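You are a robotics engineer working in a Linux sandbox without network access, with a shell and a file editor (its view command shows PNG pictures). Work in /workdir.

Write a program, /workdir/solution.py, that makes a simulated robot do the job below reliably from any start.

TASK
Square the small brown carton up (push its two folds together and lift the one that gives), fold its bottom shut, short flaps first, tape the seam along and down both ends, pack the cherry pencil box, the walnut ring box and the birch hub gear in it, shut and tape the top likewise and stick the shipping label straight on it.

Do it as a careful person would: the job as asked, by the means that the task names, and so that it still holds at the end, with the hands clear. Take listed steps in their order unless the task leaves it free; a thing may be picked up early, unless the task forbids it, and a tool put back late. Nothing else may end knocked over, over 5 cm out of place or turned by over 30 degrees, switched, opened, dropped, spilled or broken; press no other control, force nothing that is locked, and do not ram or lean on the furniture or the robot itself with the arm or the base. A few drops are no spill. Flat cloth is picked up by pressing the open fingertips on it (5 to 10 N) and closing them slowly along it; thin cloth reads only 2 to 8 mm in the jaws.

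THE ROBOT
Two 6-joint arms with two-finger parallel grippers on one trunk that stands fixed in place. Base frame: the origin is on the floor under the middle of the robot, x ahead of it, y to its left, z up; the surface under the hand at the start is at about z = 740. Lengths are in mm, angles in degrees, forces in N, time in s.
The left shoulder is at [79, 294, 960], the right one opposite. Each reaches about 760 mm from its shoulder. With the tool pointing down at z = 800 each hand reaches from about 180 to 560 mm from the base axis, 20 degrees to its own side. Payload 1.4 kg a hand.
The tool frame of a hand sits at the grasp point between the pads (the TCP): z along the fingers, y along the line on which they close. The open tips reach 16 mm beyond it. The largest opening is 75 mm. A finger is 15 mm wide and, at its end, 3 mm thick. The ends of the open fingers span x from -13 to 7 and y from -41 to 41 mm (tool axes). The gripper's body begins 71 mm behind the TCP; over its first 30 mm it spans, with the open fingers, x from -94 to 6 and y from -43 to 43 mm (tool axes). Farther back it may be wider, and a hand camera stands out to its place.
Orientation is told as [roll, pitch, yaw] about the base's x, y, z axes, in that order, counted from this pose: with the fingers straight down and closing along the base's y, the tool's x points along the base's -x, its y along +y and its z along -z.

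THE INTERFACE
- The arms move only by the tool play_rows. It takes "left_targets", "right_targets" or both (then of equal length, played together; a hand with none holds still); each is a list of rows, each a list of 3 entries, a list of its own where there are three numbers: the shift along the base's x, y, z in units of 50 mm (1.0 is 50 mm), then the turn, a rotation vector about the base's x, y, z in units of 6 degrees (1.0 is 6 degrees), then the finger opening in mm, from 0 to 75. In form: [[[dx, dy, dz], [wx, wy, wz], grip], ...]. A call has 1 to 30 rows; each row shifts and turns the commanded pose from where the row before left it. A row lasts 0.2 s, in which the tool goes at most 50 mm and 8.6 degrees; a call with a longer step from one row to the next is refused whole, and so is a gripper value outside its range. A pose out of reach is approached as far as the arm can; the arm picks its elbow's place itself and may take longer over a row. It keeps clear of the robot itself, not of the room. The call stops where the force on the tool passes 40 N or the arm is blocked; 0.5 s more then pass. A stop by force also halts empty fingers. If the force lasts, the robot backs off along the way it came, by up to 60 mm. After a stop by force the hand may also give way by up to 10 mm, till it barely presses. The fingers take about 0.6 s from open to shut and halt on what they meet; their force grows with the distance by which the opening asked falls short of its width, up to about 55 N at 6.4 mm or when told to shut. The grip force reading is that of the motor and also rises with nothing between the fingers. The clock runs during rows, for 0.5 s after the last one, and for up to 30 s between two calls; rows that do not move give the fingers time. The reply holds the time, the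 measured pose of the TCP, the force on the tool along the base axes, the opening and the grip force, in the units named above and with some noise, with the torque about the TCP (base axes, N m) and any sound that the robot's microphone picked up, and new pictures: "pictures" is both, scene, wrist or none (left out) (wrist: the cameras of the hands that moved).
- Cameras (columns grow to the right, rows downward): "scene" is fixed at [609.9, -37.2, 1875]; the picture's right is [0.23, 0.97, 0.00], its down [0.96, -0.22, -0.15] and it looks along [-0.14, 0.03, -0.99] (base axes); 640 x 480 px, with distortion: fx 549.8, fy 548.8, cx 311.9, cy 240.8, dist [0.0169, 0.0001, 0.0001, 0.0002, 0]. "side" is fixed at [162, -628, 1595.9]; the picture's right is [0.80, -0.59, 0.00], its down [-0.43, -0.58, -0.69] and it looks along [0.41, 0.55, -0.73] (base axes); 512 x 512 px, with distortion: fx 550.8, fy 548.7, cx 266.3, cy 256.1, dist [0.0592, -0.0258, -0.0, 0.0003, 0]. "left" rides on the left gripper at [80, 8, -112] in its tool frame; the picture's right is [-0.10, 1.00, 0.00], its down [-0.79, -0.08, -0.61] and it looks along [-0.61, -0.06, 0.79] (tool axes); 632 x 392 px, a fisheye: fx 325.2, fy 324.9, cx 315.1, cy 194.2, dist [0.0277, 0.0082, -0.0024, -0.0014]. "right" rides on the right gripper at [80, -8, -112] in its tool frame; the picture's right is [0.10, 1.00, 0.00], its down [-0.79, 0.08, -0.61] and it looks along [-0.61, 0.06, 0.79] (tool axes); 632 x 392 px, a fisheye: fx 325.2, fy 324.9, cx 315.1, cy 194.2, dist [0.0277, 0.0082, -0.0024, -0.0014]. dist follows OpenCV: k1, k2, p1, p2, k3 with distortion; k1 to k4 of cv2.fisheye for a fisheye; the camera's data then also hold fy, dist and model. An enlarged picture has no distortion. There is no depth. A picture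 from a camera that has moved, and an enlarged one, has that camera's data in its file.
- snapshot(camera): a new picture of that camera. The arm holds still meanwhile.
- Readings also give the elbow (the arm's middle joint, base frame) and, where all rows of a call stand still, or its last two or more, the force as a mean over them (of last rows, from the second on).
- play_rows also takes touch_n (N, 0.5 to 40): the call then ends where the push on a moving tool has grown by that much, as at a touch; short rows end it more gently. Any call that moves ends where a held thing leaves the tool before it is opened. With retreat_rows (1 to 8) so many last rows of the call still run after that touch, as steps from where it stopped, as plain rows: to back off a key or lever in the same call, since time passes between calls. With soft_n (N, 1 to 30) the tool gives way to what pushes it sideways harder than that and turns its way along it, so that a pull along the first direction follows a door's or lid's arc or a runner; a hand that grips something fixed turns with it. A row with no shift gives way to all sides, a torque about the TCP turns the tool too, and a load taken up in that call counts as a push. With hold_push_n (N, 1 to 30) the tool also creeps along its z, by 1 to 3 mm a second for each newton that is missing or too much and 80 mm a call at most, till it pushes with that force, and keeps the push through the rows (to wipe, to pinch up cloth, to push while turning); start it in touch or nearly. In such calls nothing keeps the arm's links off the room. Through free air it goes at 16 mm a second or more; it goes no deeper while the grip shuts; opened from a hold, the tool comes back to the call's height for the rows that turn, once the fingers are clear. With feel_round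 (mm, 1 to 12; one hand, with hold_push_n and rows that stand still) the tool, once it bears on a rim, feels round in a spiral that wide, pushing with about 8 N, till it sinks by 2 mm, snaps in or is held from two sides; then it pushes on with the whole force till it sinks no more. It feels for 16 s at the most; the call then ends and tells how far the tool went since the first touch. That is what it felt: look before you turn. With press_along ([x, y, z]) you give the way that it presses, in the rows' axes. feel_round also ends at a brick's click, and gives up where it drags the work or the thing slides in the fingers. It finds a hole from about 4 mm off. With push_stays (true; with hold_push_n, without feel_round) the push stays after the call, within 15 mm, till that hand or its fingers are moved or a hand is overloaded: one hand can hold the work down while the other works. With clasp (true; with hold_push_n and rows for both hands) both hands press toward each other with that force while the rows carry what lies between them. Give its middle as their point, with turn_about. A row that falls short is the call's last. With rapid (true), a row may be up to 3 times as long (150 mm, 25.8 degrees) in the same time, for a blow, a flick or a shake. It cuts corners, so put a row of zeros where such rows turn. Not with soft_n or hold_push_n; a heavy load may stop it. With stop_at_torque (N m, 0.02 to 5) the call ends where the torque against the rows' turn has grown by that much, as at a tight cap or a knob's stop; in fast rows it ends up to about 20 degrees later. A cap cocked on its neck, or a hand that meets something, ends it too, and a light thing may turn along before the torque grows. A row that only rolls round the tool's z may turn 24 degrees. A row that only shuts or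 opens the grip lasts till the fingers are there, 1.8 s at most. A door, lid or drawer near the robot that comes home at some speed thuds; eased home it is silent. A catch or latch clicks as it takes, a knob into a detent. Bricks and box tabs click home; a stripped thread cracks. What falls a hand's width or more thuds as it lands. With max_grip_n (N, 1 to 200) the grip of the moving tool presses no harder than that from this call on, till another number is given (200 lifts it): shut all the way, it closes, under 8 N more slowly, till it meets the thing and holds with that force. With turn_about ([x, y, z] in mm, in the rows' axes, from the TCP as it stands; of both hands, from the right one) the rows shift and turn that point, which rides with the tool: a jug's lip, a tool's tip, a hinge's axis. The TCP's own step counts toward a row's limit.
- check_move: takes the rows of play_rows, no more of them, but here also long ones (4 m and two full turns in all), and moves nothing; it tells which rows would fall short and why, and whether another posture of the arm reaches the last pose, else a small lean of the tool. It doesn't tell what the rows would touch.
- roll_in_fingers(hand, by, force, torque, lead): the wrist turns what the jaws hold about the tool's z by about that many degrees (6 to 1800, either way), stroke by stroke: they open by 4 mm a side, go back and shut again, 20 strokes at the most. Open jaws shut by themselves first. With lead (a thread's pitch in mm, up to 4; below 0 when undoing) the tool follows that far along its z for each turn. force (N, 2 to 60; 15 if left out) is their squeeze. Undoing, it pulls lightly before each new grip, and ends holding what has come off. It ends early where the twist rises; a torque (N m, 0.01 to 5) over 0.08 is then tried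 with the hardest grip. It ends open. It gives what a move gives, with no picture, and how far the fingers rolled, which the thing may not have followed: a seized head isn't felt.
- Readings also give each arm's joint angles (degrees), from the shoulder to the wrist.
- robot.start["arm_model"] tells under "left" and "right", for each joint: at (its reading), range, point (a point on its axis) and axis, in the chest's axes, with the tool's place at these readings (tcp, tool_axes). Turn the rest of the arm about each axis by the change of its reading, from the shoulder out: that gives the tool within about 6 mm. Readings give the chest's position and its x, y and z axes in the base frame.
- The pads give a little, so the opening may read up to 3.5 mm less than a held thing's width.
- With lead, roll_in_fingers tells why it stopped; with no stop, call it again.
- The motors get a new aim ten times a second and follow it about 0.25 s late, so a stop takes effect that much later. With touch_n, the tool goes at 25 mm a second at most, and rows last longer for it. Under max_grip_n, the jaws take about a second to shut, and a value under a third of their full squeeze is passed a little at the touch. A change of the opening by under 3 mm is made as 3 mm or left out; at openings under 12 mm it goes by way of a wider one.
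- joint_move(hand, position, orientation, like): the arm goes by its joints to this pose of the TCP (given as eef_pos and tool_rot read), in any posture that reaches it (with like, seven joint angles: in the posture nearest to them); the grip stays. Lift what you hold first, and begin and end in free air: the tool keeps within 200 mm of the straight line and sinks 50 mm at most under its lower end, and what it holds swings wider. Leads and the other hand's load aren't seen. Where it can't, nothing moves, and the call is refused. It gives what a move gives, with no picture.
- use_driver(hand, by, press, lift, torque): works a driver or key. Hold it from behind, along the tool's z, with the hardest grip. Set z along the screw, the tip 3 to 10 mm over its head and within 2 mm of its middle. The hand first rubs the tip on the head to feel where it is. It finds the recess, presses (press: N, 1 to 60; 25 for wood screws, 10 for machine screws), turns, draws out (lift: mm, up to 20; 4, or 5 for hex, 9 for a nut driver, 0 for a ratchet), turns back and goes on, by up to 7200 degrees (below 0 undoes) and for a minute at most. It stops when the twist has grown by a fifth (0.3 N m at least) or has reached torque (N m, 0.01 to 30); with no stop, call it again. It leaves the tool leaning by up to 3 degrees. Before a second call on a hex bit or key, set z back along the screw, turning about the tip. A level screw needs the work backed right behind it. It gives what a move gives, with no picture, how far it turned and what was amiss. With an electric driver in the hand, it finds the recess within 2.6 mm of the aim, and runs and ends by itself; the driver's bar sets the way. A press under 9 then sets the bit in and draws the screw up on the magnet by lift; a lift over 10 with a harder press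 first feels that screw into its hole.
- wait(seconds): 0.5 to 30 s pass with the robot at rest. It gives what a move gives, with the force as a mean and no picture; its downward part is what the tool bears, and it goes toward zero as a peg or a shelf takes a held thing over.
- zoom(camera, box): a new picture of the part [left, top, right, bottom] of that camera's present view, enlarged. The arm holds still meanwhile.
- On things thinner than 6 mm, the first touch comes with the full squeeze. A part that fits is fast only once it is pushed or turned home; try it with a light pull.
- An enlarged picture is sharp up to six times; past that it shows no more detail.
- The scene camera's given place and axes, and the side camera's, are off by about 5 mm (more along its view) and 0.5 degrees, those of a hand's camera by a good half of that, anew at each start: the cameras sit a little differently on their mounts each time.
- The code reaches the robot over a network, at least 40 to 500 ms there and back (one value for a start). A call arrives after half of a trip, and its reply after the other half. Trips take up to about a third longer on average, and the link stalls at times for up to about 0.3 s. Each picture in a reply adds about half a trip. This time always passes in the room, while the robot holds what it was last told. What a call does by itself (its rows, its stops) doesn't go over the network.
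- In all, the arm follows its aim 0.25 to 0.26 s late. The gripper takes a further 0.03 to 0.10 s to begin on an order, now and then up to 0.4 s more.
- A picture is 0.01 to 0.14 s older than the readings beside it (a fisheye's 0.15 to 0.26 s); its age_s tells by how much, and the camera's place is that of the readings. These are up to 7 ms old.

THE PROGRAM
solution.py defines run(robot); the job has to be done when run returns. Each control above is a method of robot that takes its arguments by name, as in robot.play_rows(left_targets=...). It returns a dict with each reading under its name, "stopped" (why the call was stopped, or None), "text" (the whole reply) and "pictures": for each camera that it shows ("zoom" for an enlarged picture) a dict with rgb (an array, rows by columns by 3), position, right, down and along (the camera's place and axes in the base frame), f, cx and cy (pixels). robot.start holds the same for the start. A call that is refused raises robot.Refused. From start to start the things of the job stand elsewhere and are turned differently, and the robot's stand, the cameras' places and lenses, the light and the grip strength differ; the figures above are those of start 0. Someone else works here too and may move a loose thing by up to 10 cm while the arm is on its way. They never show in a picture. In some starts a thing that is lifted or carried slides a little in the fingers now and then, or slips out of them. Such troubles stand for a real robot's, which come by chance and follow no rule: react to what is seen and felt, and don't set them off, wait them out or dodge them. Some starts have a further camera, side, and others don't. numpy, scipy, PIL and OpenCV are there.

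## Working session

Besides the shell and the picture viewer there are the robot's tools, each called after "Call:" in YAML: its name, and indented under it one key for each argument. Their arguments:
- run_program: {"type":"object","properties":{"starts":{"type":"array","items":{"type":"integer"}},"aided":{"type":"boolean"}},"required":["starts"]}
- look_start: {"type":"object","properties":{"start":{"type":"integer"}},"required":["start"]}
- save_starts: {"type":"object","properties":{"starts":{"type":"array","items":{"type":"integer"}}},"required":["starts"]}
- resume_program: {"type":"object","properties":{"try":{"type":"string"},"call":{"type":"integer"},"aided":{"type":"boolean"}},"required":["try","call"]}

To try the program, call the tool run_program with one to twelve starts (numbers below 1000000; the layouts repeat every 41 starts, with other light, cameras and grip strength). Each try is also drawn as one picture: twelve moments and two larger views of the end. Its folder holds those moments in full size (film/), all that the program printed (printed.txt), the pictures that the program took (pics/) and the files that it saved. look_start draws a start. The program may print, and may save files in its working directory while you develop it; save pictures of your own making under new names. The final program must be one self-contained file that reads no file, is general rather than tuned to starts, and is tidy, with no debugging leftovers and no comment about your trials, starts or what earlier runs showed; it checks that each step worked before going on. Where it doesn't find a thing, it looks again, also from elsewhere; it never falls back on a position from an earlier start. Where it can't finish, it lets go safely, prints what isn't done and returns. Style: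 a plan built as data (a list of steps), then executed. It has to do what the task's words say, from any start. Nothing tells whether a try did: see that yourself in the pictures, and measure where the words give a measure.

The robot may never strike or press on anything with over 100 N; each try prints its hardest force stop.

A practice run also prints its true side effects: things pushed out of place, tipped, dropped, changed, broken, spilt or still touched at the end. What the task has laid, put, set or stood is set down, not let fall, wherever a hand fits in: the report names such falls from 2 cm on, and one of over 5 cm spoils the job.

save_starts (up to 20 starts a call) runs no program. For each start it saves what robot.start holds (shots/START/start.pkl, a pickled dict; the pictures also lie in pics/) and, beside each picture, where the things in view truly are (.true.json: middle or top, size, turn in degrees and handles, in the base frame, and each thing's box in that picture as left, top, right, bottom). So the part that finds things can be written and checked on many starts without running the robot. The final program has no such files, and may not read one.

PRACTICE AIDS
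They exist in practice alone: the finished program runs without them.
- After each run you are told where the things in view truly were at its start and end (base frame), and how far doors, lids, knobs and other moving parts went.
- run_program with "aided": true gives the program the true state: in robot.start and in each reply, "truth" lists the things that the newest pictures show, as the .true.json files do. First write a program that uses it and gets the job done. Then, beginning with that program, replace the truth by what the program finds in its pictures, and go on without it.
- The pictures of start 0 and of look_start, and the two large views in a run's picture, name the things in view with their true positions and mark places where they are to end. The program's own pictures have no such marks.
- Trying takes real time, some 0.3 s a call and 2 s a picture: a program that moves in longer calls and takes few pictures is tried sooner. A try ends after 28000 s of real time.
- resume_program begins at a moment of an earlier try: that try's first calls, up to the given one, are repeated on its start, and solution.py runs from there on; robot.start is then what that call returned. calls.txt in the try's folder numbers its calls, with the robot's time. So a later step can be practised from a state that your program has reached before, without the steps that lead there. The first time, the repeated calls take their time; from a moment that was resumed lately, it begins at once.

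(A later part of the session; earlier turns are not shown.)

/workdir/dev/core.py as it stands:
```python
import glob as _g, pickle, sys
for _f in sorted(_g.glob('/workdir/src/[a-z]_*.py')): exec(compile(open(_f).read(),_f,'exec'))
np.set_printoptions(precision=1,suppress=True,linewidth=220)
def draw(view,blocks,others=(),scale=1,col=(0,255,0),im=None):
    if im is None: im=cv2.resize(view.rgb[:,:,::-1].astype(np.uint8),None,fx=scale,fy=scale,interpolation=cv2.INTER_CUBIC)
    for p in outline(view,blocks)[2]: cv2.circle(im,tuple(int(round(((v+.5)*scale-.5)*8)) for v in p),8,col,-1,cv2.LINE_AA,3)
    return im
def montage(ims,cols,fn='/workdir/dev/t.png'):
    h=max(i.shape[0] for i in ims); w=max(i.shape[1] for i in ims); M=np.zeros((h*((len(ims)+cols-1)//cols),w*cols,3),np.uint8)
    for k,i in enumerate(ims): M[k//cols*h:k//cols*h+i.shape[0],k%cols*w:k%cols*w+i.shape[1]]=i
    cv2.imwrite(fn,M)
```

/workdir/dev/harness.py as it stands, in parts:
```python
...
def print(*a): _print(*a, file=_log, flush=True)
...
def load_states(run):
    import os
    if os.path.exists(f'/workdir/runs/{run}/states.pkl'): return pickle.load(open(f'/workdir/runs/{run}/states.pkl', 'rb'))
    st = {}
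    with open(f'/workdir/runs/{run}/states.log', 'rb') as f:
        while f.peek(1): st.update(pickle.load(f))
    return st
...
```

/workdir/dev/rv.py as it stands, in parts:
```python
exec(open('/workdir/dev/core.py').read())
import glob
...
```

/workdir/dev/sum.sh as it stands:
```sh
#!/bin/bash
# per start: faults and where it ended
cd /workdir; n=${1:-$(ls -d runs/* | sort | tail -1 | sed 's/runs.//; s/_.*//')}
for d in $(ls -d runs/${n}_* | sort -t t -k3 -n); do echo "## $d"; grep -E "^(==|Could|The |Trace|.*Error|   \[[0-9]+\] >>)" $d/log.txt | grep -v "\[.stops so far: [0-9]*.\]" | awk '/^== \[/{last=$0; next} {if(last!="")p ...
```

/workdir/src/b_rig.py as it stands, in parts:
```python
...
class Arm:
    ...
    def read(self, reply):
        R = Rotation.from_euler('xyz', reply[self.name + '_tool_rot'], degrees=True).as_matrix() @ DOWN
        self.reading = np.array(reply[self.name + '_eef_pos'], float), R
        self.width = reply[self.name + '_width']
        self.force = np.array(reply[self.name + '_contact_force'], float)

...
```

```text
truly, at the start (base frame, mm): small brown carton middle [294.0, -154.0, 742.0], turned -62.0 degrees; cherry pencil box middle [430.0, 220.0, 757.0], turned 91.0 degrees; small brown carton inside top [254.0, -175.0, 818.0], turned -62.0 degrees; walnut ring box middle [231.0, 130.0, 760.0], turned 75.0 degrees; birch hub gear middle [470.0, -28.0, 754.0], turned -102.0 degrees; shipping label middle [539.0, -474.0, 815.0], turned -83.0 degrees; small brown carton back wall middle [364.0, -286.0, 751.0], turned to 178.0 degrees (shut 90.0, open 0.0); small brown carton left top flap middle [352.0, -83.0, 748.0], turned to 0.0 degrees (shut 90.0, open 0.0); small brown carton back bottom flap middle [285.0,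 -328.0, 751.0], turned to 0.0 degrees (shut 90.0, open 0.0); small brown carton left wall middle [277.0, -123.0, 748.0], turned to 2.0 degrees (shut 90.0, open 0.0); small brown carton right wall middle [380.0, -317.0, 744.0], turned to 2.0 degrees (shut 90.0, open 0.0); small brown carton back top flap middle [442.0, -244.0, 751.0], turned to 0.0 degrees (shut 90.0, open 0.0); small brown carton front bottom flap middle [215.0, -195.0, 742.0], turned to 0.0 degrees (shut 90.0, open 0.0); small brown carton right bottom flap middle [305.0, -357.0, 744.0], turned to -0.0 degrees (shut 90.0, open 0.0); small brown carton front top flap middle [372.0, -112.0, 742.0], turned to 0.0 degrees (shut 90.0, open 0.0); small brown carton left bottom flap middle [202.0, -163.0, 748.0], turned to 0.0 degrees (shut 90.0, open 0.0)
truly, at the end (base frame, mm): small brown carton middle [496.0, -26.0, 792.0], turned -17.0 degrees; cherry pencil box middle [492.0, -137.0, 764.0], turned 165.0 degrees; small brown carton inside top [473.0, -99.0, 748.0], turned -17.0 degrees; birch hub gear middle [556.0, -91.0, 761.0], turned -76.0 degrees; shipping label middle [461.0, -135.0, 845.0], turned 73.0 degrees; small brown carton back top flap middle [467.0, -138.0, 843.0], turned to 90.1 degrees (shut 90.0, open 0.0); red tape gun middle [338.0, -515.0, 769.0], turned 3.0 degrees; small brown carton back wall middle [456.0, -175.0, 792.0], turned to 92.3 degrees (shut 90.0, open 0.0); small brown carton left top flap middle [406.0, -77.0, 839.0], turned to 89.9 degrees (shut 90.0, open 0.0); small brown carton right top flap middle [546.0, -124.0, 839.0], turned to 89.9 degrees (shut 90.0, open 0.0); small brown carton left wall middle [369.0, -67.0, 792.0], turned to 87.7 degrees (shut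 90.0, open 0.0); small brown carton front top flap middle [485.0, -63.0, 843.0], turned to 90.2 degrees (shut 90.0, open 0.0); label feeder middle [565.0, -470.0, 777.0], turned -83.0 degrees; small brown carton back bottom flap middle [467.0, -138.0, 742.0], turned to 90.0 degrees (shut 90.0, open 0.0); small brown carton left bottom flap middle [406.0, -77.0, 745.0], turned to 89.7 degrees (shut 90.0, open 0.0); small brown carton right wall middle [583.0, -134.0, 792.0], turned to 87.7 degrees (shut 90.0, open 0.0)
truly, parts that move: small brown carton back wall turns from 90 (shut) to 0 (open) degrees: 178 at the start, 45 to 178 on the way, 92.3 at the end; small brown carton left top flap turns from 90 (shut) to 0 (open) degrees: 0 at the start, -1.4 to 165.8 on the way, 89.9 at the end; small brown carton back bottom flap turns from 90 (shut) to 0 (open) degrees: 0 at the start, -24.7 to 90.3 on the way, 90 at the end; small brown carton left wall turns from 90 (shut) to 0 (open) degrees: 2 at the start, 2 to 135 on the way, 87.7 at the end; small brown carton right wall turns from 90 (shut) to 0 (open) degrees: 2 at the start, 2 to 135 on the way, 87.7 at the end; small brown carton back top flap turns from 90 (shut) to 0 (open) degrees: 0 at the start, -3 to 90.4 on the way, 90.1 at the end; small brown carton front bottom flap turns from 90 (shut) to 0 (open) degrees: 0 at the start, -5.1 to 90.3 on the way, 90 at the end; small brown carton right bottom flap turns from 90 (shut) to 0 (open) degrees: -0 at the start, -5.4 to 99.6 on the way, 89.7 at the end

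start 72: the program ran to its end; ended at 1266 s after 838 calls; force stops 0; side effects: order label is still touched; picture: runs/097_start72/film.png
truly, at the start (base frame, mm): small brown carton middle [345.0, 33.0, 742.0], turned -76.0 degrees; cherry pencil box middle [294.0, 352.0, 757.0], turned 59.0 degrees; small brown carton inside top [301.0, 22.0, 818.0], turned -76.0 degrees; walnut ring box middle [516.0, 325.0, 760.0], turned -173.0 degrees; birch hub gear middle [322.0, 215.0, 754.0], turned 40.0 degrees; shipping label middle [510.0, -322.0, 815.0], turned -75.0 degrees; small brown carton left wall middle [336.0, 67.0, 748.0], turned to 2.0 degrees (shut 90.0, open 0.0); small brown carton left top flap middle [418.0, 88.0, 748.0], turned to 0.0 degrees (shut 90.0, open 0.0); small brown carton back bottom flap middle [296.0, -134.0, 751.0], turned to 0.0 degrees (shut 90.0, open 0.0); small brown carton front bottom flap middle [259.0, 11.0, 742.0], turned to 0.0 degrees (shut 90.0, open 0.0); small brown carton left bottom flap middle [254.0, 46.0, 748.0], turned to 0.0 degrees (shut 90.0, open 0.0); small brown carton front top flap middle [431.0, 55.0, 742.0], turned to 0.0 degrees (shut 90.0, open 0.0); small brown carton back wall middle [382.0, -112.0, 751.0], turned to 178.0 degrees (shut 90.0, open 0.0); small brown carton right bottom flap middle [308.0, -168.0, 744.0], turned to -0.0 degrees (shut 90.0, open 0.0); small brown carton right wall middle [390.0, -147.0, 744.0], turned to 2.0 degrees (shut 90.0, open 0.0); small brown carton back top flap middle [468.0, -90.0, 751.0], turned to 0.0 degrees (shut 90.0, open 0.0)
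truly, at the end (base frame, mm): small brown carton middle [568.0, -50.0, 792.0], turned -57.0 degrees; cherry pencil box middle [499.0, -133.0, 764.0], turned -56.0 degrees; small brown carton inside top [503.0, -92.0, 748.0], turned -57.0 degrees; walnut ring box middle [534.0, -84.0, 765.0], turned 122.0 degrees; birch hub gear middle [570.0, -137.0, 761.0], turned -59.0 degrees; shipping label middle [324.0, -375.0, 1011.0], turned -26.0 degrees; red tape gun middle [393.0, -454.0, 769.0], turned 8.0 degrees; small brown carton back top flap middle [472.0, -115.0, 843.0], turned to 90.0 degrees (shut 90.0, open 0.0); label feeder middle [536.0, -315.0, 777.0], turned -75.0 degrees; small brown carton back wall middle [440.0, -136.0, 792.0], turned to 90.9 degrees (shut 90.0, open 0.0); small brown carton right top flap middle [544.0, -155.0, 839.0], turned to 90.0 degrees (shut 90.0, open 0.0); small brown carton right wall middle [565.0, -187.0, 792.0], turned to 89.1 degrees (shut 90.0, open 0.0); small brown carton left top flap middle [464.0, -31.0, 839.0], turned to 90.0 degrees (shut 90.0, open 0.0); small brown carton front top flap middle [536.0, -71.0, 843.0], turned to 90.3 degrees (shut 90.0, open 0.0); small brown carton back bottom flap middle [472.0, -115.0, 742.0], turned to 90.0 degrees (shut 90.0, open 0.0); small brown carton right bottom flap middle [544.0, -155.0, 745.0], turned to 89.7 degrees (shut 90.0, open 0.0)
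truly, parts that move: small brown carton left wall turns from 90 (shut) to 0 (open) degrees: 2 at the start, 2 to 135 on the way, 89.1 at the end; small brown carton left top flap turns from 90 (shut) to 0 (open) degrees: 0 at the start, -2 to 167.6 on the way, 90 at the end; small brown carton back bottom flap turns from 90 (shut) to 0 (open) degrees: 0 at the start, -21.1 to 90.3 on the way, 90 at the end; small brown carton front bottom flap turns from 90 (shut) to 0 (open) degrees: 0 at the start, -3.5 to 90.3 on the way, 90 at the end; small brown carton left bottom flap turns from 90 (shut) to 0 (open) degrees: 0 at the start, -6.1 to 165.4 on the way, 89.7 at the end; small brown carton front top flap turns from 90 (shut) to 0 (open) degrees: 0 at the start, -0.6 to 90.3 on the way, 90.3 at the end; small brown carton back wall turns from 90 (shut) to 0 (open) degrees: 178 at the start, 45 to 178 on the way, 90.9 at the end; small brown carton right bottom flap turns from 90 (shut) to 0 (open) degrees: -0 at the start, -5.3 to 104.8 on the way, 89.7 at the end

start 77: the program ran to its end; ended at 1346 s after 823 calls; force stops 0; side effects: none; picture: runs/097_start77/film.png
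truly, at the start (base frame, mm): small brown carton middle [430.0, -96.0, 742.0], turned -81.0 degrees; cherry pencil box middle [645.0, 235.0, 757.0], turned -148.0 degrees; small brown carton inside top [386.0, -103.0, 818.0], turned -81.0 degrees; walnut ring box middle [501.0, 92.0, 760.0], turned -78.0 degrees; birch hub gear middle [361.0, 263.0, 754.0], turned -3.0 degrees; shipping label middle [698.0, -463.0, 815.0], turned -70.0 degrees; small brown carton front bottom flap middle [343.0, -109.0, 742.0], turned to 0.0 degrees (shut 90.0, open 0.0); small brown carton left bottom flap middle [341.0, -74.0, 748.0], turned to 0.0 degrees (shut 90.0, open 0.0); small brown carton back bottom flap middle [366.0, -258.0, 751.0], turned to 0.0 degrees (shut 90.0, open 0.0); small brown carton right bottom flap middle [375.0, -292.0, 744.0], turned to -0.0 degrees (shut 90.0, open 0.0); small brown carton left wall middle [425.0, -61.0, 748.0], turned to 2.0 degrees (shut 90.0, open 0.0); small brown carton back wall middle [453.0, -244.0, 751.0], turned to 178.0 degrees (shut 90.0, open 0.0); small brown carton right wall middle [459.0, -279.0, 744.0], turned to 2.0 degrees (shut 90.0, open 0.0); small brown carton left top flap middle [509.0, -48.0, 748.0], turned to 0.0 degrees (shut 90.0, open 0.0); small brown carton front top flap middle [518.0, -82.0, 742.0], turned to 0.0 degrees (shut 90.0, open 0.0); small brown carton back top flap middle [541.0, -230.0, 751.0], turned to 0.0 degrees (shut 90.0, open 0.0)
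truly, at the end (base frame, mm): small brown carton middle [543.0, -69.0, 792.0], turned -58.0 degrees; cherry pencil box middle [471.0, -146.0, 764.0], turned 125.0 degrees; small brown carton inside top [478.0, -109.0, 748.0], turned -58.0 degrees; walnut ring box middle [514.0, -97.0, 763.0], turned -147.0 degrees; birch hub gear middle [545.0, -156.0, 761.0], turned -118.0 degrees; shipping label middle [508.0, -88.0, 845.0], turned 32.0 degrees; small brown carton back top flap middle [448.0, -134.0, 843.0], turned to 90.1 degrees (shut 90.0, open 0.0); small brown carton right top flap middle [517.0, -175.0, 839.0], turned to 89.9 degrees (shut 90.0, open 0.0); small brown carton back wall middle [415.0, -154.0, 792.0], turned to 92.3 degrees (shut 90.0, open 0.0); small brown carton right wall middle [538.0, -207.0, 792.0], turned to 87.7 degrees (shut 90.0, open 0.0); small brown carton front top flap middle [511.0, -89.0, 843.0], turned to 90.3 degrees (shut 90.0, open 0.0); small brown carton left top flap middle [442.0, -48.0, 839.0], turned to 90.0 degrees (shut 90.0, open 0.0); small brown carton back bottom flap middle [448.0, -134.0, 742.0], turned to 90.0 degrees (shut 90.0, open 0.0); red tape gun middle [482.0, -562.0, 769.0], turned 8.0 degrees; small brown carton right bottom flap middle [517.0, -175.0, 745.0], turned to 89.7 degrees (shut 90.0, open 0.0); small brown carton left wall middle [420.0, -16.0, 792.0], turned to 87.7 degrees (shut 90.0, open 0.0)
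truly, parts that move: small brown carton front bottom flap turns from 90 (shut) to 0 (open) degrees: 0 at the start, -3.9 to 90.3 on the way, 90 at the end; small brown carton left bottom flap turns from 90 (shut) to 0 (open) degrees: 0 at the start, -6 to 165.7 on the way, 89.7 at the end; small brown carton back bottom flap turns from 90 (shut) to 0 (open) degrees: 0 at the start, -24.2 to 90.3 on the way, 90 at the end; small brown carton right bottom flap turns from 90 (shut) to 0 (open) degrees: -0 at the start, -5.4 to 99 on the way, 89.7 at the end; small brown carton left wall turns from 90 (shut) to 0 (open) degrees: 2 at the start, 2 to 135 on the way, 87.7 at the end; small brown carton back wall turns from 90 (shut) to 0 (open) degrees: 178 at the start, 45 to 178 on the way, 92.3 at the end; small brown carton right wall turns from 90 (shut) to 0 (open) degrees: 2 at the start, 2 to 135 on the way, 87.7 at the end; small brown carton left top flap turns from 90 (shut) to 0 (open) degrees: 0 at the start, -1.3 to 166.1 on the way, 90 at the end

start 79: the program ran to its end; ended at 1427 s after 844 calls; force stops 0; side effects: none; picture: runs/097_start79/film.png
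truly, at the start (base frame, mm): small brown carton middle [312.0, -176.0, 742.0], turned -80.0 degrees; cherry pencil box middle [412.0, 204.0, 757.0], turned 112.0 degrees; small brown carton inside top [268.0, -183.0, 818.0], turned -80.0 degrees; walnut ring box middle [270.0, 173.0, 760.0], turned -163.0 degrees; birch hub gear middle [471.0, 65.0, 754.0], turned -38.0 degrees; shipping label middle [570.0, -446.0, 815.0], turned -98.0 degrees; small brown carton left wall middle [306.0, -141.0, 748.0], turned to 2.0 degrees (shut 90.0, open 0.0); small brown carton back wall middle [337.0, -323.0, 751.0], turned to 178.0 degrees (shut 90.0, open 0.0); small brown carton front top flap middle [400.0, -161.0, 742.0], turned to 0.0 degrees (shut 90.0, open 0.0); small brown carton left top flap middle [390.0, -127.0, 748.0], turned to 0.0 degrees (shut 90.0, open 0.0); small brown carton front bottom flap middle [225.0, -190.0, 742.0], turned to 0.0 degrees (shut 90.0, open 0.0); small brown carton left bottom flap middle [223.0, -155.0, 748.0], turned to 0.0 degrees (shut 90.0, open 0.0); small brown carton back top flap middle [425.0, -308.0, 751.0], turned to 0.0 degrees (shut 90.0, open 0.0); small brown carton back bottom flap middle [250.0, -338.0, 751.0], turned to 0.0 degrees (shut 90.0, open 0.0); small brown carton right wall middle [343.0, -358.0, 744.0], turned to 2.0 degrees (shut 90.0, open 0.0); small brown carton right top flap middle [427.0, -344.0, 744.0], turned to -0.0 degrees (shut 90.0, open 0.0)
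truly, at the end (base frame, mm): small brown carton middle [482.0, -30.0, 792.0], turned -39.0 degrees; cherry pencil box middle [433.0, -125.0, 764.0], turned 145.0 degrees; small brown carton inside top [434.0, -90.0, 748.0], turned -39.0 degrees; walnut ring box middle [464.0, -62.0, 763.0], turned -44.0 degrees; birch hub gear middle [508.0, -103.0, 761.0], turned -98.0 degrees; shipping label middle [570.0, -446.0, 815.0], turned -98.0 degrees; small brown carton back top flap middle [389.0, -136.0, 879.0], turned to 19.2 degrees (shut 90.0, open 0.0); small brown carton back wall middle [381.0, -146.0, 793.0], turned to 87.6 degrees (shut 90.0, open 0.0); small brown carton right top flap middle [490.0, -133.0, 840.0], turned to 88.4 degrees (shut 90.0, open 0.0); small brown carton front top flap middle [468.0, -48.0, 874.0], turned to 35.7 degrees (shut 90.0, open 0.0); small brown carton right wall middle [518.0, -158.0, 793.0], turned to 92.4 degrees (shut 90.0, open 0.0); small brown carton left top flap middle [373.0, -43.0, 839.0], turned to 89.9 degrees (shut 90.0, open 0.0); small brown carton back bottom flap middle [404.0, -116.0, 742.0], turned to 89.9 degrees (shut 90.0, open 0.0); label feeder middle [596.0, -450.0, 777.0], turned -98.0 degrees; small brown carton right bottom flap middle [490.0, -133.0, 746.0], turned to 89.7 degrees (shut 90.0, open 0.0); red tape gun middle [451.0, -628.0, 769.0], turned 20.0 degrees
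truly, parts that move: small brown carton left wall turns from 90 (shut) to 0 (open) degrees: 2 at the start, 2 to 135 on the way, 92.4 at the end; small brown carton back wall turns from 90 (shut) to 0 (open) degrees: 178 at the start, 45 to 178 on the way, 87.6 at the end; small brown carton front top flap turns from 90 (shut) to 0 (open) degrees: 0 at the start, -2.4 to 63.5 on the way, 35.7 at the end; small brown carton left top flap turns from 90 (shut) to 0 (open) degrees: 0 at the start, -1.6 to 167.7 on the way, 89.9 at the end; small brown carton front bottom flap turns from 90 (shut) to 0 (open) degrees: 0 at the start, -4.9 to 90.3 on the way, 89.9 at the end; small brown carton left bottom flap turns from 90 (shut) to 0 (open) degrees: 0 at the start, -6 to 165.5 on the way, 89.7 at the end; small brown carton back top flap turns from 90 (shut) to 0 (open) degrees: 0 at the start, -6.5 to 41.6 on the way, 19.2 at the end; small brown carton back bottom flap turns from 90 (shut) to 0 (open) degrees: 0 at the start, -22.1 to 90.3 on the way, 89.9 at the end
```

```bash
cd /workdir; dev/sum.sh 097 170 | grep -v heard; grep -h "degrees off" runs/097*/log.txt
```

```text
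## runs/097_start44
== [44] 3 move the goods out of the way t=102.5
   [82] >> ['stopped in row 7 (left hand): the held thing left the tool; the commanded pose is now the measured one']
Could not move the goods out of the way: the move was cut short: stopped in row 7 (left hand): the held thing left the tool; the commanded pose is now the measured one.
== [276] 10 fold the bottom shut, short flaps first, and start the tape t=527.9
== [382] 11 tape the bottom's seam along and down both ends t=None
== [609] 18 fold the top shut, short flaps first, and start the tape t=None
== [716] 19 tape the top's seam along and down both ends t=None
== [801] 25 press the label down t=1438.4
The label is 0.9 degrees off straight.
== [824] END t=None
## runs/097_start46
== [250] 10 fold the bottom shut, short flaps first, and start the tape t=441.6
== [362] 11 tape the bottom's seam along and down both ends t=None
== [577] 18 fold the top shut, short flaps first, and start the tape t=None
== [690] 19 tape the top's seam along and down both ends t=None
== [753] 23 take the label off the feeder t=1161.4
   [774] >> ['stopped in row 3 (right hand): the force on the tool passed its limit at 40 N (the readings are from after the stop); the commanded pose is now the measured
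Could not take the label off the feeder: the move was cut short: stopped in row 3 (right hand): the force on the tool passed its limit at 40 N (the readings are from afte
Could not take the label off the feeder: the label is not to be seen.
Could not take the label off the feeder: the label is not to be seen.
== GAVE UP
## runs/097_start49
== [62] 4 open the flat carton t=148.9
   [98] >> ['stopped in row 9 (right hand): the arm was blocked; the commanded pose is now the measured one']
Could not open the flat carton: the move was cut short: stopped in row 9 (right hand): the arm was blocked; the commanded pose is now the measured one.
   [125] >> ['stopped in row 7 (right hand): the arm was blocked; the commanded pose is now the measured one']
Could not open the flat carton: the move was cut short: stopped in row 7 (right hand): the arm was blocked; the commanded pose is now the measured one.
   [172] >> ['stopped in row 7 (right hand): the arm was blocked; the commanded pose is now the measured one']
Could not open the flat carton: the move was cut short: stopped in row 7 (right hand): the arm was blocked; the commanded pose is now the measured one.
   [199] >> ['stopped in row 7 (right hand): the arm was blocked; the commanded pose is now the measured one']
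Could not open the flat carton: the move was cut short: stopped in row 7 (right hand): the arm was blocked; the commanded pose is now the measured one.
   [226] >> ['stopped in row 7 (right hand): the arm was blocked; the commanded pose is now the measured one']
Could not open the flat carton: the move was cut short: stopped in row 7 (right hand): the arm was blocked; the commanded pose is now the measured one.
== GAVE UP
## runs/097_start51
== [175] 10 fold the bottom shut, short flaps first, and start the tape t=322.4
Could not fold the bottom shut, short flaps first, and start the tape: the near flap does not give.
== [338] 11 tape the bottom's seam along and down both ends t=None
== [561] 18 fold the top shut, short flaps first, and start the tape t=None
Could not fold the top shut, short flaps first, and start the tape: the near flap is stuck.
== [707] 19 tape the top's seam along and down both ends t=None
== [789] 25 press the label down t=1322.8
The label is 1.3 degrees off straight.
== [812] END t=None
## runs/097_start55
== [218] 10 fold the bottom shut, short flaps first, and start the tape t=378.9
== [315] 11 tape the bottom's seam along and down both ends t=None
== [533] 18 fold the top shut, short flaps first, and start the tape t=None
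== [642] 19 tape the top's seam along and down both ends t=None
== [722] 25 press the label down t=1128.8
The label is 0.2 degrees off straight.
== [745] END t=None
## runs/097_start58
== [43] 3 move the goods out of the way t=98.6
   [64] >> ['stopped in row 1 (left hand): the held thing left the tool; the commanded pose is now the measured one']
Could not move the goods out of the way: the move was cut short: stopped in row 1 (left hand): the held thing left the tool; the commanded pose is now the measured one.
== [263] 10 fold the bottom shut, short flaps first, and start the tape t=467.6
   [348] >> ['stopped in row 29 (right hand): the arm was blocked; the commanded pose is now the measured one']
== [363] 11 tape the bottom's seam along and down both ends t=None
== [509] 16 pack the ring box t=None
Could not pack the ring box: the ring box does not reach the bottom of the carton.
Could not pack the ring box: the left arm cannot reach there.
Could not pack the ring box: the left arm cannot reach there.
The left hand is not clear: the move was cut short: stopped in row 3 (left hand): the held thing left the tool; the commanded pose is now the measured one.
== GAVE UP
## runs/097_start61
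== [198] 10 fold the bottom shut, short flaps first, and start the tape t=399.9
== [293] 11 tape the bottom's seam along and down both ends t=None
== [516] 18 fold the top shut, short flaps first, and start the tape t=None
== [620] 19 tape the top's seam along and down both ends t=None
== [706] 25 press the label down t=1313.2
Could not press the label down: the label is not to be seen.
The label is 0.3 degrees off straight.
== [760] END t=None
## runs/097_start64
== [212] 10 fold the bottom shut, short flaps first, and start the tape t=445.4
   [286] >> ['stopped in row 8 (right hand): the held thing left the tool; the commanded pose is now the measured one']
Could not fold the bottom shut, short flaps first, and start the tape: the move was cut short: stopped in row 8 (right hand): the held thing left the tool; the commanded 
Could not fold the bottom shut, short flaps first, and start the tape: the fingers missed the flap.
Could not fold the bottom shut, short flaps first, and start the tape: the fingers missed the flap.
== [442] 11 tape the bottom's seam along and down both ends t=None
Could not tape the bottom's seam along and down both ends: the roller does not bear on the carton.
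== GAVE UP
## runs/097_start69
== [235] 10 fold the bottom shut, short flaps first, and start the tape t=412.8
== [333] 11 tape the bottom's seam along and down both ends t=None
== [548] 18 fold the top shut, short flaps first, and start the tape t=None
== [654] 19 tape the top's seam along and down both ends t=None
== [758] 25 press the label down t=1195.5
The label is 0.0 degrees off straight.
== [781] END t=None
## runs/097_start72
== [209] 10 fold the bottom shut, short flaps first, and start the tape t=342.9
== [297] 11 tape the bottom's seam along and down both ends t=None
== [512] 18 fold the top shut, short flaps first, and start the tape t=None
== [619] 19 tape the top's seam along and down both ends t=None
== [663] 22 put the tape gun back t=None
   [682] >> ['stopped in row 8 (right hand): the held thing left the tool; the commanded pose is now the measured one']
Could not put the tape gun back: the move was cut short: stopped in row 8 (right hand): the held thing left the tool; the commanded pose is now the measured one.
== [779] 25 press the label down t=1186.6
Could not press the label down: the label is not to be seen.
Could not press the label down: the label is not to be seen.
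Could not press the label down: the label is not to be seen.
== GAVE UP
## runs/097_start77
== [196] 10 fold the bottom shut, short flaps first, and start the tape t=356.1
== [287] 11 tape the bottom's seam along and down both ends t=None
== [497] 18 fold the top shut, short flaps first, and start the tape t=None
Could not fold the top shut, short flaps first, and start the tape: the near flap is stuck.
Could not fold the top shut, short flaps first, and start the tape: the near flap is stuck.
== [686] 19 tape the top's seam along and down both ends t=None
== [792] 25 press the label down t=1306.9
The label is 0.2 degrees off straight.
== [823] END t=None
## runs/097_start79
== [238] 10 fold the bottom shut, short flaps first, and start the tape t=451.0
Could not fold the bottom shut, short flaps first, and start the tape: the near flap does not give.
== [398] 11 tape the bottom's seam along and down both ends t=None
== [615] 18 fold the top shut, short flaps first, and start the tape t=None
Could not fold the top shut, short flaps first, and start the tape: the near flap does not give.
Could not fold the top shut, short flaps first, and start the tape: the near flap is stuck.
Could not fold the top shut, short flaps first, and start the tape: the near flap is stuck.
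Could not fold the top shut, short flaps first, and start the tape: the near flap is stuck.
== GAVE UP
The label is 0.9 degrees off straight.
The label is 1.3 degrees off straight.
The label is 0.2 degrees off straight.
The label is 0.3 degrees off straight.
The label is 0.0 degrees off straight.
The label is 0.2 degrees off straight.
```

```bash
cd /workdir; ls runs/097_start44/film; for s in 44 46 51 55 58 61 64 69 72 77 79; do echo "$s: $(grep -E 'heard|beyond|gun in hand|== .*(tape the|lay the tape)' runs/097_start$s/log.txt | sed -E "s/.*heard: //; s/'\]//; s/   beyond ([0-9]) (-?[0-9]+).*/b\1(\2)/; s/.*gun in hand \[([^]]*)\].*/G[\1]/; s/^==.*/|/; s/rip/r/g; s/snap/S/g; s/, //g" | tr '\n' ' ')"; done; grep -h "   tape " runs/097*/log.txt | awk '{printf "%s %d/%d  ", $2,$3,$4}'
```

```text
00_0s.png
01_179s.png
02_415s.png
03_663s.png
04_862s.png
05_939s.png
06_1025s.png
07_1095s.png
08_1189s.png
09_1334s.png
10_1449s.png
11_1471s.png
44: G[0.2 -1.1 -0.1 0] G[-2.5 -0.8 -0 2.4] b5(4) rr | r b0(-0) r rrr b0(3) r S | G[-1.1 -0.9 0.4 0] G[-2.8 -0.5 0.5 1.4] r b0(0) Srr | r b0(3) r rrr r b0(0) rSr S | 
46: G[1.7 2.4 -0.1 0] G[-0.2 2.2 -0.1 3.9] r b3(0) r | r b0(-1) r rrr r b0(2) r S | G[2.6 3.2 0.5 0] G[0.7 3.1 0.5 3.1] r b0(0) Srr | r b0(-0) r rrr r b0(0) rSr S | 
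51: G[1.4 -0.3 1.4 -0] G[1 -0.1 1.5 -0.1] r b1(1) r | r b0(0) r rrr r b0(1) r S | G[2.9 0.6 0.3 0] G[4.9 0.5 0.3 3.9] r b0(2) Srr | r b0(-0) r rrr r b0(0) rSr rS | 
55: G[0.4 1.9 1.4 -0] G[-0.6 2.3 1.4 -0.7] r b3(2) r | r b0(2) r rrr r b0(2) r S | G[2.1 1.7 1.2 0] G[-0.1 2 1.4 1.8] r b0(4) Srr | r b0(0) r rrr r b0(0) rSr S | 
58: G[-0.5 0.5 -0 0] G[-2.2 0.5 0 2] r b1(-0) r | r b0(0) r rrr r b0(1) r S | thud''stopped in row 3 (left hand): the held thing left the tool; the commanded pose is now the measured one 
61: G[-1.2 0.6 1.2 -0] G[-1 1.1 1.2 -2.6] r b0(3) r | r b0(4) r rrr r b0(0) r S | G[0.3 0.3 0.4 0] G[1.1 0.7 0.5 -3] r b0(1) r | r b0(4) r rrr r b2(-0) rSr S | 
64: G[0.9 2.1 0.4 0] G[0.9 1.6 -0.1 0] G[1 1.8 -0 4.1] r b3(3) r | r b0(-0) r rrr S b5(52) 
69: G[0.6 -0.5 0.7 0] G[1.1 -0.2 0.8 -2.5] r b1(-2) r | r b0(3) r rrr r b0(-0) r S | G[1 -0.4 1.2 -0] G[1.6 -0.1 1.2 -2.3] r b0(-1) r | r b0(3) r rrr r b0(-1) r SrSrS | 
72: G[0.9 1.3 0.3 0] G[-0.9 1.3 0.4 2.7] r b0(2) r | r b0(0) r r rrr r b0(0) r S | G[1.3 1.6 0.3 0] G[-0.3 1.5 0.4 2.9] r b0(2) Srr | r b0(-0) r rrr r b0(-0) rSr S | 
77: G[0.2 0.6 1.5 -0] G[0.9 0.9 1.6 -3.1] r b1(-1) r | r b0(3) r rrr r b0(2) r S | G[1.7 0.6 1.2 0] G[1.9 0.9 1.3 -1.8] r b0(0) Srr | r b0(1) r rrr r b0(1) rSr S | 
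79: G[0.4 -0.2 0.7 0] G[-0.8 -0.4 0.7 2.1] r b1(-2) r | r b0(0) r rrr r b0(3) r S | 
left 25/19  right 20/17  left 28/17  right 28/17  left 27/19  right 26/17  left 28/18  right 25/17  left 28/18  right 23/16  left 26/18  right 24/17  left 28/18  right 27/17  left 27/17  right 24/17  left 27/18  right 27/17  left 27/19  right 29/18  
```

```bash
cd /workdir; for s in 44 46 51 55 61 69 72 77; do echo $s $(ls runs/097_start$s/pics | grep -c side) $(ls runs/097_start$s/v*.png | xargs -n1 basename | tr '\n' ' '); done | cut -c1-260; grep -n -A14 "^\[.*gun in hand" runs/097_start55/log.txt | tail -15 | cut -c1-130; cat > dev/mv.py <<'E'
exec(open('/workdir/dev/core.py').read())
import glob
k=float(sys.argv[1]); n=int(sys.argv[2]); ims=[]
for a in sys.argv[3:]:
    for f in sorted(glob.glob('/workdir/runs/'+a)):
        im=cv2.imread(f); im=cv2.resize(im,None,fx=k*480/im.shape[0],fy=k*480/im.shape[0],interpolation=cv2.INTER_AREA); cv2.putText(im,f.split('start')[1][:22],(4,16),0,.5,(0,255,255),1); ims.append(im)
montage(ims,n)
E
```

```text
44 2 v382_wall.png v390_top.png v398_end.png v404_left.png v408_down.png v519_in.png v564_in.png v604_in.png v716_wall.png v724_top.png v732_end.png v738_left.png v742_down.png v783_label.png
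46 2 v362_wall.png v370_top.png v378_end.png v384_left.png v388_down.png v489_in.png v529_in.png v572_in.png v690_wall.png v698_top.png v706_end.png v712_left.png v716_down.png
51 2 v338_wall.png v346_top.png v354_end.png v360_left.png v364_down.png v474_in.png v514_in.png v556_in.png v707_wall.png v715_top.png v723_end.png v729_left.png v733_down.png v771_label.png
55 2 v315_wall.png v323_top.png v331_end.png v337_left.png v341_down.png v451_in.png v492_in.png v528_in.png v642_wall.png v650_top.png v658_end.png v664_left.png v668_down.png v708_label.png
61 2 v293_wall.png v301_top.png v309_end.png v315_left.png v319_down.png v433_in.png v471_in.png v511_in.png v620_wall.png v628_top.png v636_end.png v646_left.png v650_down.png v690_label.png
69 2 v333_wall.png v341_top.png v349_end.png v355_left.png v359_down.png v465_in.png v502_in.png v543_in.png v654_wall.png v662_top.png v670_end.png v676_left.png v680_down.png v744_label.png
72 2 v297_wall.png v305_top.png v313_end.png v319_left.png v323_down.png v424_in.png v466_in.png v507_in.png v619_wall.png v627_top.png v635_end.png v641_left.png v645_down.png v760_label.png
77 2 v287_wall.png v295_top.png v303_end.png v309_left.png v313_down.png v413_in.png v452_in.png v492_in.png v686_wall.png v694_top.png v702_end.png v708_left.png v712_down.png v778_label.png
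305:[629] gun in hand [-0.1 2 1.4 1.8] 57 45 [(90, 148.0)]
306-   [638] >> ['heard: rip']
307-   beyond 0 4.579501118872556 [-3.8 2.6 -2.9]
308-   [640] >> ['heard: snap, rip, rip']
309-[641] wall [125.1 0.8 -11.1] er [-0.3 -0.1 -0] F [6.9 0 -8.5]
310-== [642] 19 tape the top's seam along and down both ends t=None
311-[645] over [102.7 0.9 14] er [0.1 -0.3 0.2] F [4.7 3 -1.2]
312-   [646] >> ['heard: rip']
313-   beyond 0 0.4046185836942868 [1.5 0.1 -0.4]
314-   [648] >> ['heard: rip']
315-[649] top [62.3 4.5 14.9] er [0.7 -2.9 -0.8] F [3.7 2.9 4.8]
316-[654] edge t=1018.7
317-    l p=[425.9 25.6 850.4] e=[3.4 -2.1 1.4] er=[-0.3 -0.7 -0.1] F=[3.1 -2.5 15.2] w=0.0 q=[ 22  26 121 -12  52  15]
318-    r p=[486.3 -89.5 859.1] e=[15.3 -6.6 1.6] er=[-1.1 -2.5 -0.9] F=[4 -0.1 5.1] w=21.9 q=[ 15   5 114  -9  56 -12]
319-    C [486.0, 8.0, 792.0] yaw -39.0 tilt 90 bbf=90 fbf=90 lbf=90 btf=90 ftf=90 ltf=90 rtf=90 bw=91 lw=89
```

```bash
cd /workdir; python3 dev/mv.py 0.62 4 '097_start55/v*_down.png' '097_start55/v642*png' '097_start55/v650*png' '097_start44/v742*png' '097_start46/v716*png' '097_start69/v680*png' '097_start77/v712*png'
```

```text
(no output)
```

View /workdir/dev/t.png

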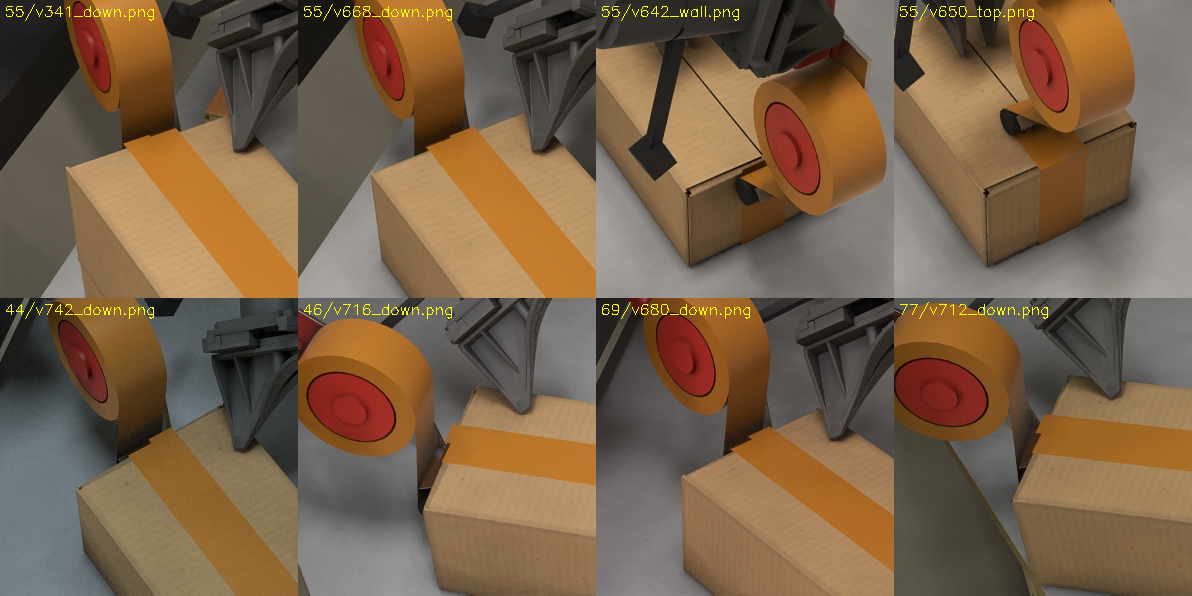

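```bash
cd /workdir; cat > dev/nf.py <<'E'
import re,sys
for s in sys.argv[2:]:
    L=open(f'/workdir/runs/{sys.argv[1]}_start{s}/log.txt').read().splitlines(); out=''; top=False
    for i,l in enumerate(L):
        if l.startswith('== ') and 'fold the' in l: top='top shut' in l; out+=f"\n{s} {'TOP' if top else 'BOT'}:"
        m=re.match(r'\[(\d+)\] (push (\S+) skew (\S+)|near (\S+)|far) t=',l)
        if m:
            C=next((x for x in L[i:i+6] if x.startswith('    C ')),''); d=dict(re.findall(r'(\w+)=(-?\d+)',C)); k='t' if top else 'b'
            near,far=(d.get('btf'),d.get('ftf')) if top else (d.get('fbf'),d.get('bbf'))
            tag=f'[{m[1]}]far' if m[2]=='far' else f'F{m[3]}' if m[3] else f'N{float(m[5]):.0f}'
            out+=f" {tag}:{near}/{far},{d.get('l'+k+'f')}/{d.get('r'+k+'f')},{d.get('bw') if top else d.get('lw')}"
        if l.startswith('Could not fold'): out+=' X\n     '
    print(out.replace('None','?'),end='')
E
echo "near/far,left/right,shear"; python3 dev/nf.py 097 44 46 51 55 58 61 64 69 72 77 79
```

```text
near/far,left/right,shear

44 BOT: [299]far:-3/63,91/89,88 F8.5:20/64,91/89,88 F10:27/64,91/88,89 N64:68/46,91/88,89 N93:90/45,91/90,88
44 TOP: [647]far:1/64,91/87,92 F8.5:26/64,91/87,92 N64:65/46,91/89,92 N93:90/45,91/90,92
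46 BOT: [273]far:-5/63,89/89,89 F8.5:-3/63,89/89,87 F10:-3/63,89/89,87 F2:2/63,89/88,89 F9:26/64,89/88,89 N64:66/45,89/88,89 N93:90/44,90/90,88
46 TOP: [619]far:1/64,89/87,92 F8.5:26/65,89/88,92 N63:68/46,88/89,92 N93:90/46,90/90,92
51 BOT: [198]far:-4/62,90/89,88 F8.5:19/63,90/89,88 F10:5/62,90/89,88 F2:5/62,90/89,88 F9:5/62,90/89,88 F11.5:5/62,90/89,88 F2:5/62,90/89,88 F9:5/62,90/88,89 F13:5/61,90/88,89 X
      [270]far:4/62,89/87,92 F8.5:28/65,89/87,92 N63:62/47,89/89,91 N93:90/46,90/90,92
51 TOP: [599]far:-3/62,91/89,88 F8.5:21/63,90/89,88 N61:5/44,90/88,88 X
      [637]far:-3/62,90/89,88 F8.5:22/64,90/89,88 N61:55/46,90/89,88 N93:83/45,90/89,88
55 BOT: [241]far:-2/63,88/88,89 F8.5:24/64,88/88,89 N61:63/46,88/88,89 N93:90/44,90/90,89
55 TOP: [571]far:0/63,89/87,91 F8.5:26/64,89/88,91 N64:69/46,89/89,91 N93:90/45,90/90,91
58 BOT: [286]far:-2/63,89/89,87 F8.5:-2/63,89/89,87 F10:25/64,89/89,88 N61:63/46,89/88,88 N93:90/45,90/90,87
61 BOT: [221]far:-1/64,92/88,89 F8.5:29/65,92/88,89 N64:70/46,92/88,89 N93:90/46,92/90,89
61 TOP: [554]far:1/63,92/87,91 F8.5:28/65,92/88,91 N64:70/46,92/89,91 N93:90/46,92/90,91
64 BOT: [235]far:-4/63,91/89,88 F8.5:24/63,91/89,88 N61:64/46,91/88,88 N93:90/44,91/90,88 X
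      X
      X
      [366]far:52/65,91/89,88 F8.5:85/47,91/89,89 N92:90/47,91/90,88 N93:90/47,91/90,88
69 BOT: [258]far:-1/63,88/89,87 F8.5:22/64,88/89,88 F10:28/64,88/88,89 N63:69/46,89/88,89 N93:90/45,90/90,88
69 TOP: [586]far:1/63,89/87,92 F8.5:26/64,89/88,92 N63:66/46,89/89,92 N93:90/46,90/90,92
72 BOT: [232]far:-1/63,87/88,89 F8.5:26/64,88/88,89 N64:70/46,89/88,89 N93:90/45,90/90,89
72 TOP: [550]far:1/62,89/88,91 F8.5:26/64,89/88,91 N63:68/45,89/89,91 N93:90/44,90/90,91
77 BOT: [219]far:-4/63,89/89,88 F8.5:22/64,89/89,88 N60:61/46,89/88,88 N93:90/44,90/90,88
77 TOP: [535]far:0/63,90/87,92 F8.5:21/64,90/88,92 N61:7/45,90/85,92 N93:7/44,90/85,92 X
      [575]far:-2/63,90/87,92 F8.5:1/63,90/87,92 N65:1/44,90/84,92 X
      [615]far:1/64,90/87,92 F8.5:24/64,90/88,92 N61:62/46,90/89,92 N93:90/45,90/90,92
79 BOT: [261]far:-2/62,90/89,88 F8.5:-1/63,90/89,87 F10:1/63,90/89,87 F2:2/63,90/89,88 F9:4/63,90/89,88 F11.5:7/61,90/88,89 F2:7/62,90/88,89 F9:7/61,90/88,89 F13:7/60,90/88,89 X
      [323]far:5/63,89/87,92 F8.5:32/65,89/87,91 N66:66/46,89/89,92 N93:90/45,90/90,92
79 TOP: [653]far:-5/62,91/89,88 F8.5:-2/62,91/89,88 F10:-2/62,91/89,88 F2:-2/62,91/89,88 F9:-2/62,91/89,88 F11.5:-1/62,91/89,88 F2:-1/62,91/89,88 F9:-0/62,91/89,88 F13:1/62,91/89,88 X
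      [717]far:-3/63,90/89,88 F8.5:-0/62,90/89,88 N69:12/48,90/89,88 X
      [757]far:-4/62,90/89,88 F8.5:-0/62,90/89,88 N68:11/48,90/89,88 X
      [795]far:-6/62,90/89,88 F8.5:-3/62,90/89,88 F10:-3/62,90/89,88 F2:-3/62,90/89,88 F9:-2/62,90/89,88 F11.5:-2/62,90/89,88 F2:-2/62,90/89,88 F9:-1/62,90/89,88 F13:42/64,90/89,88 N71:19/43,90/89,88 X
     
```

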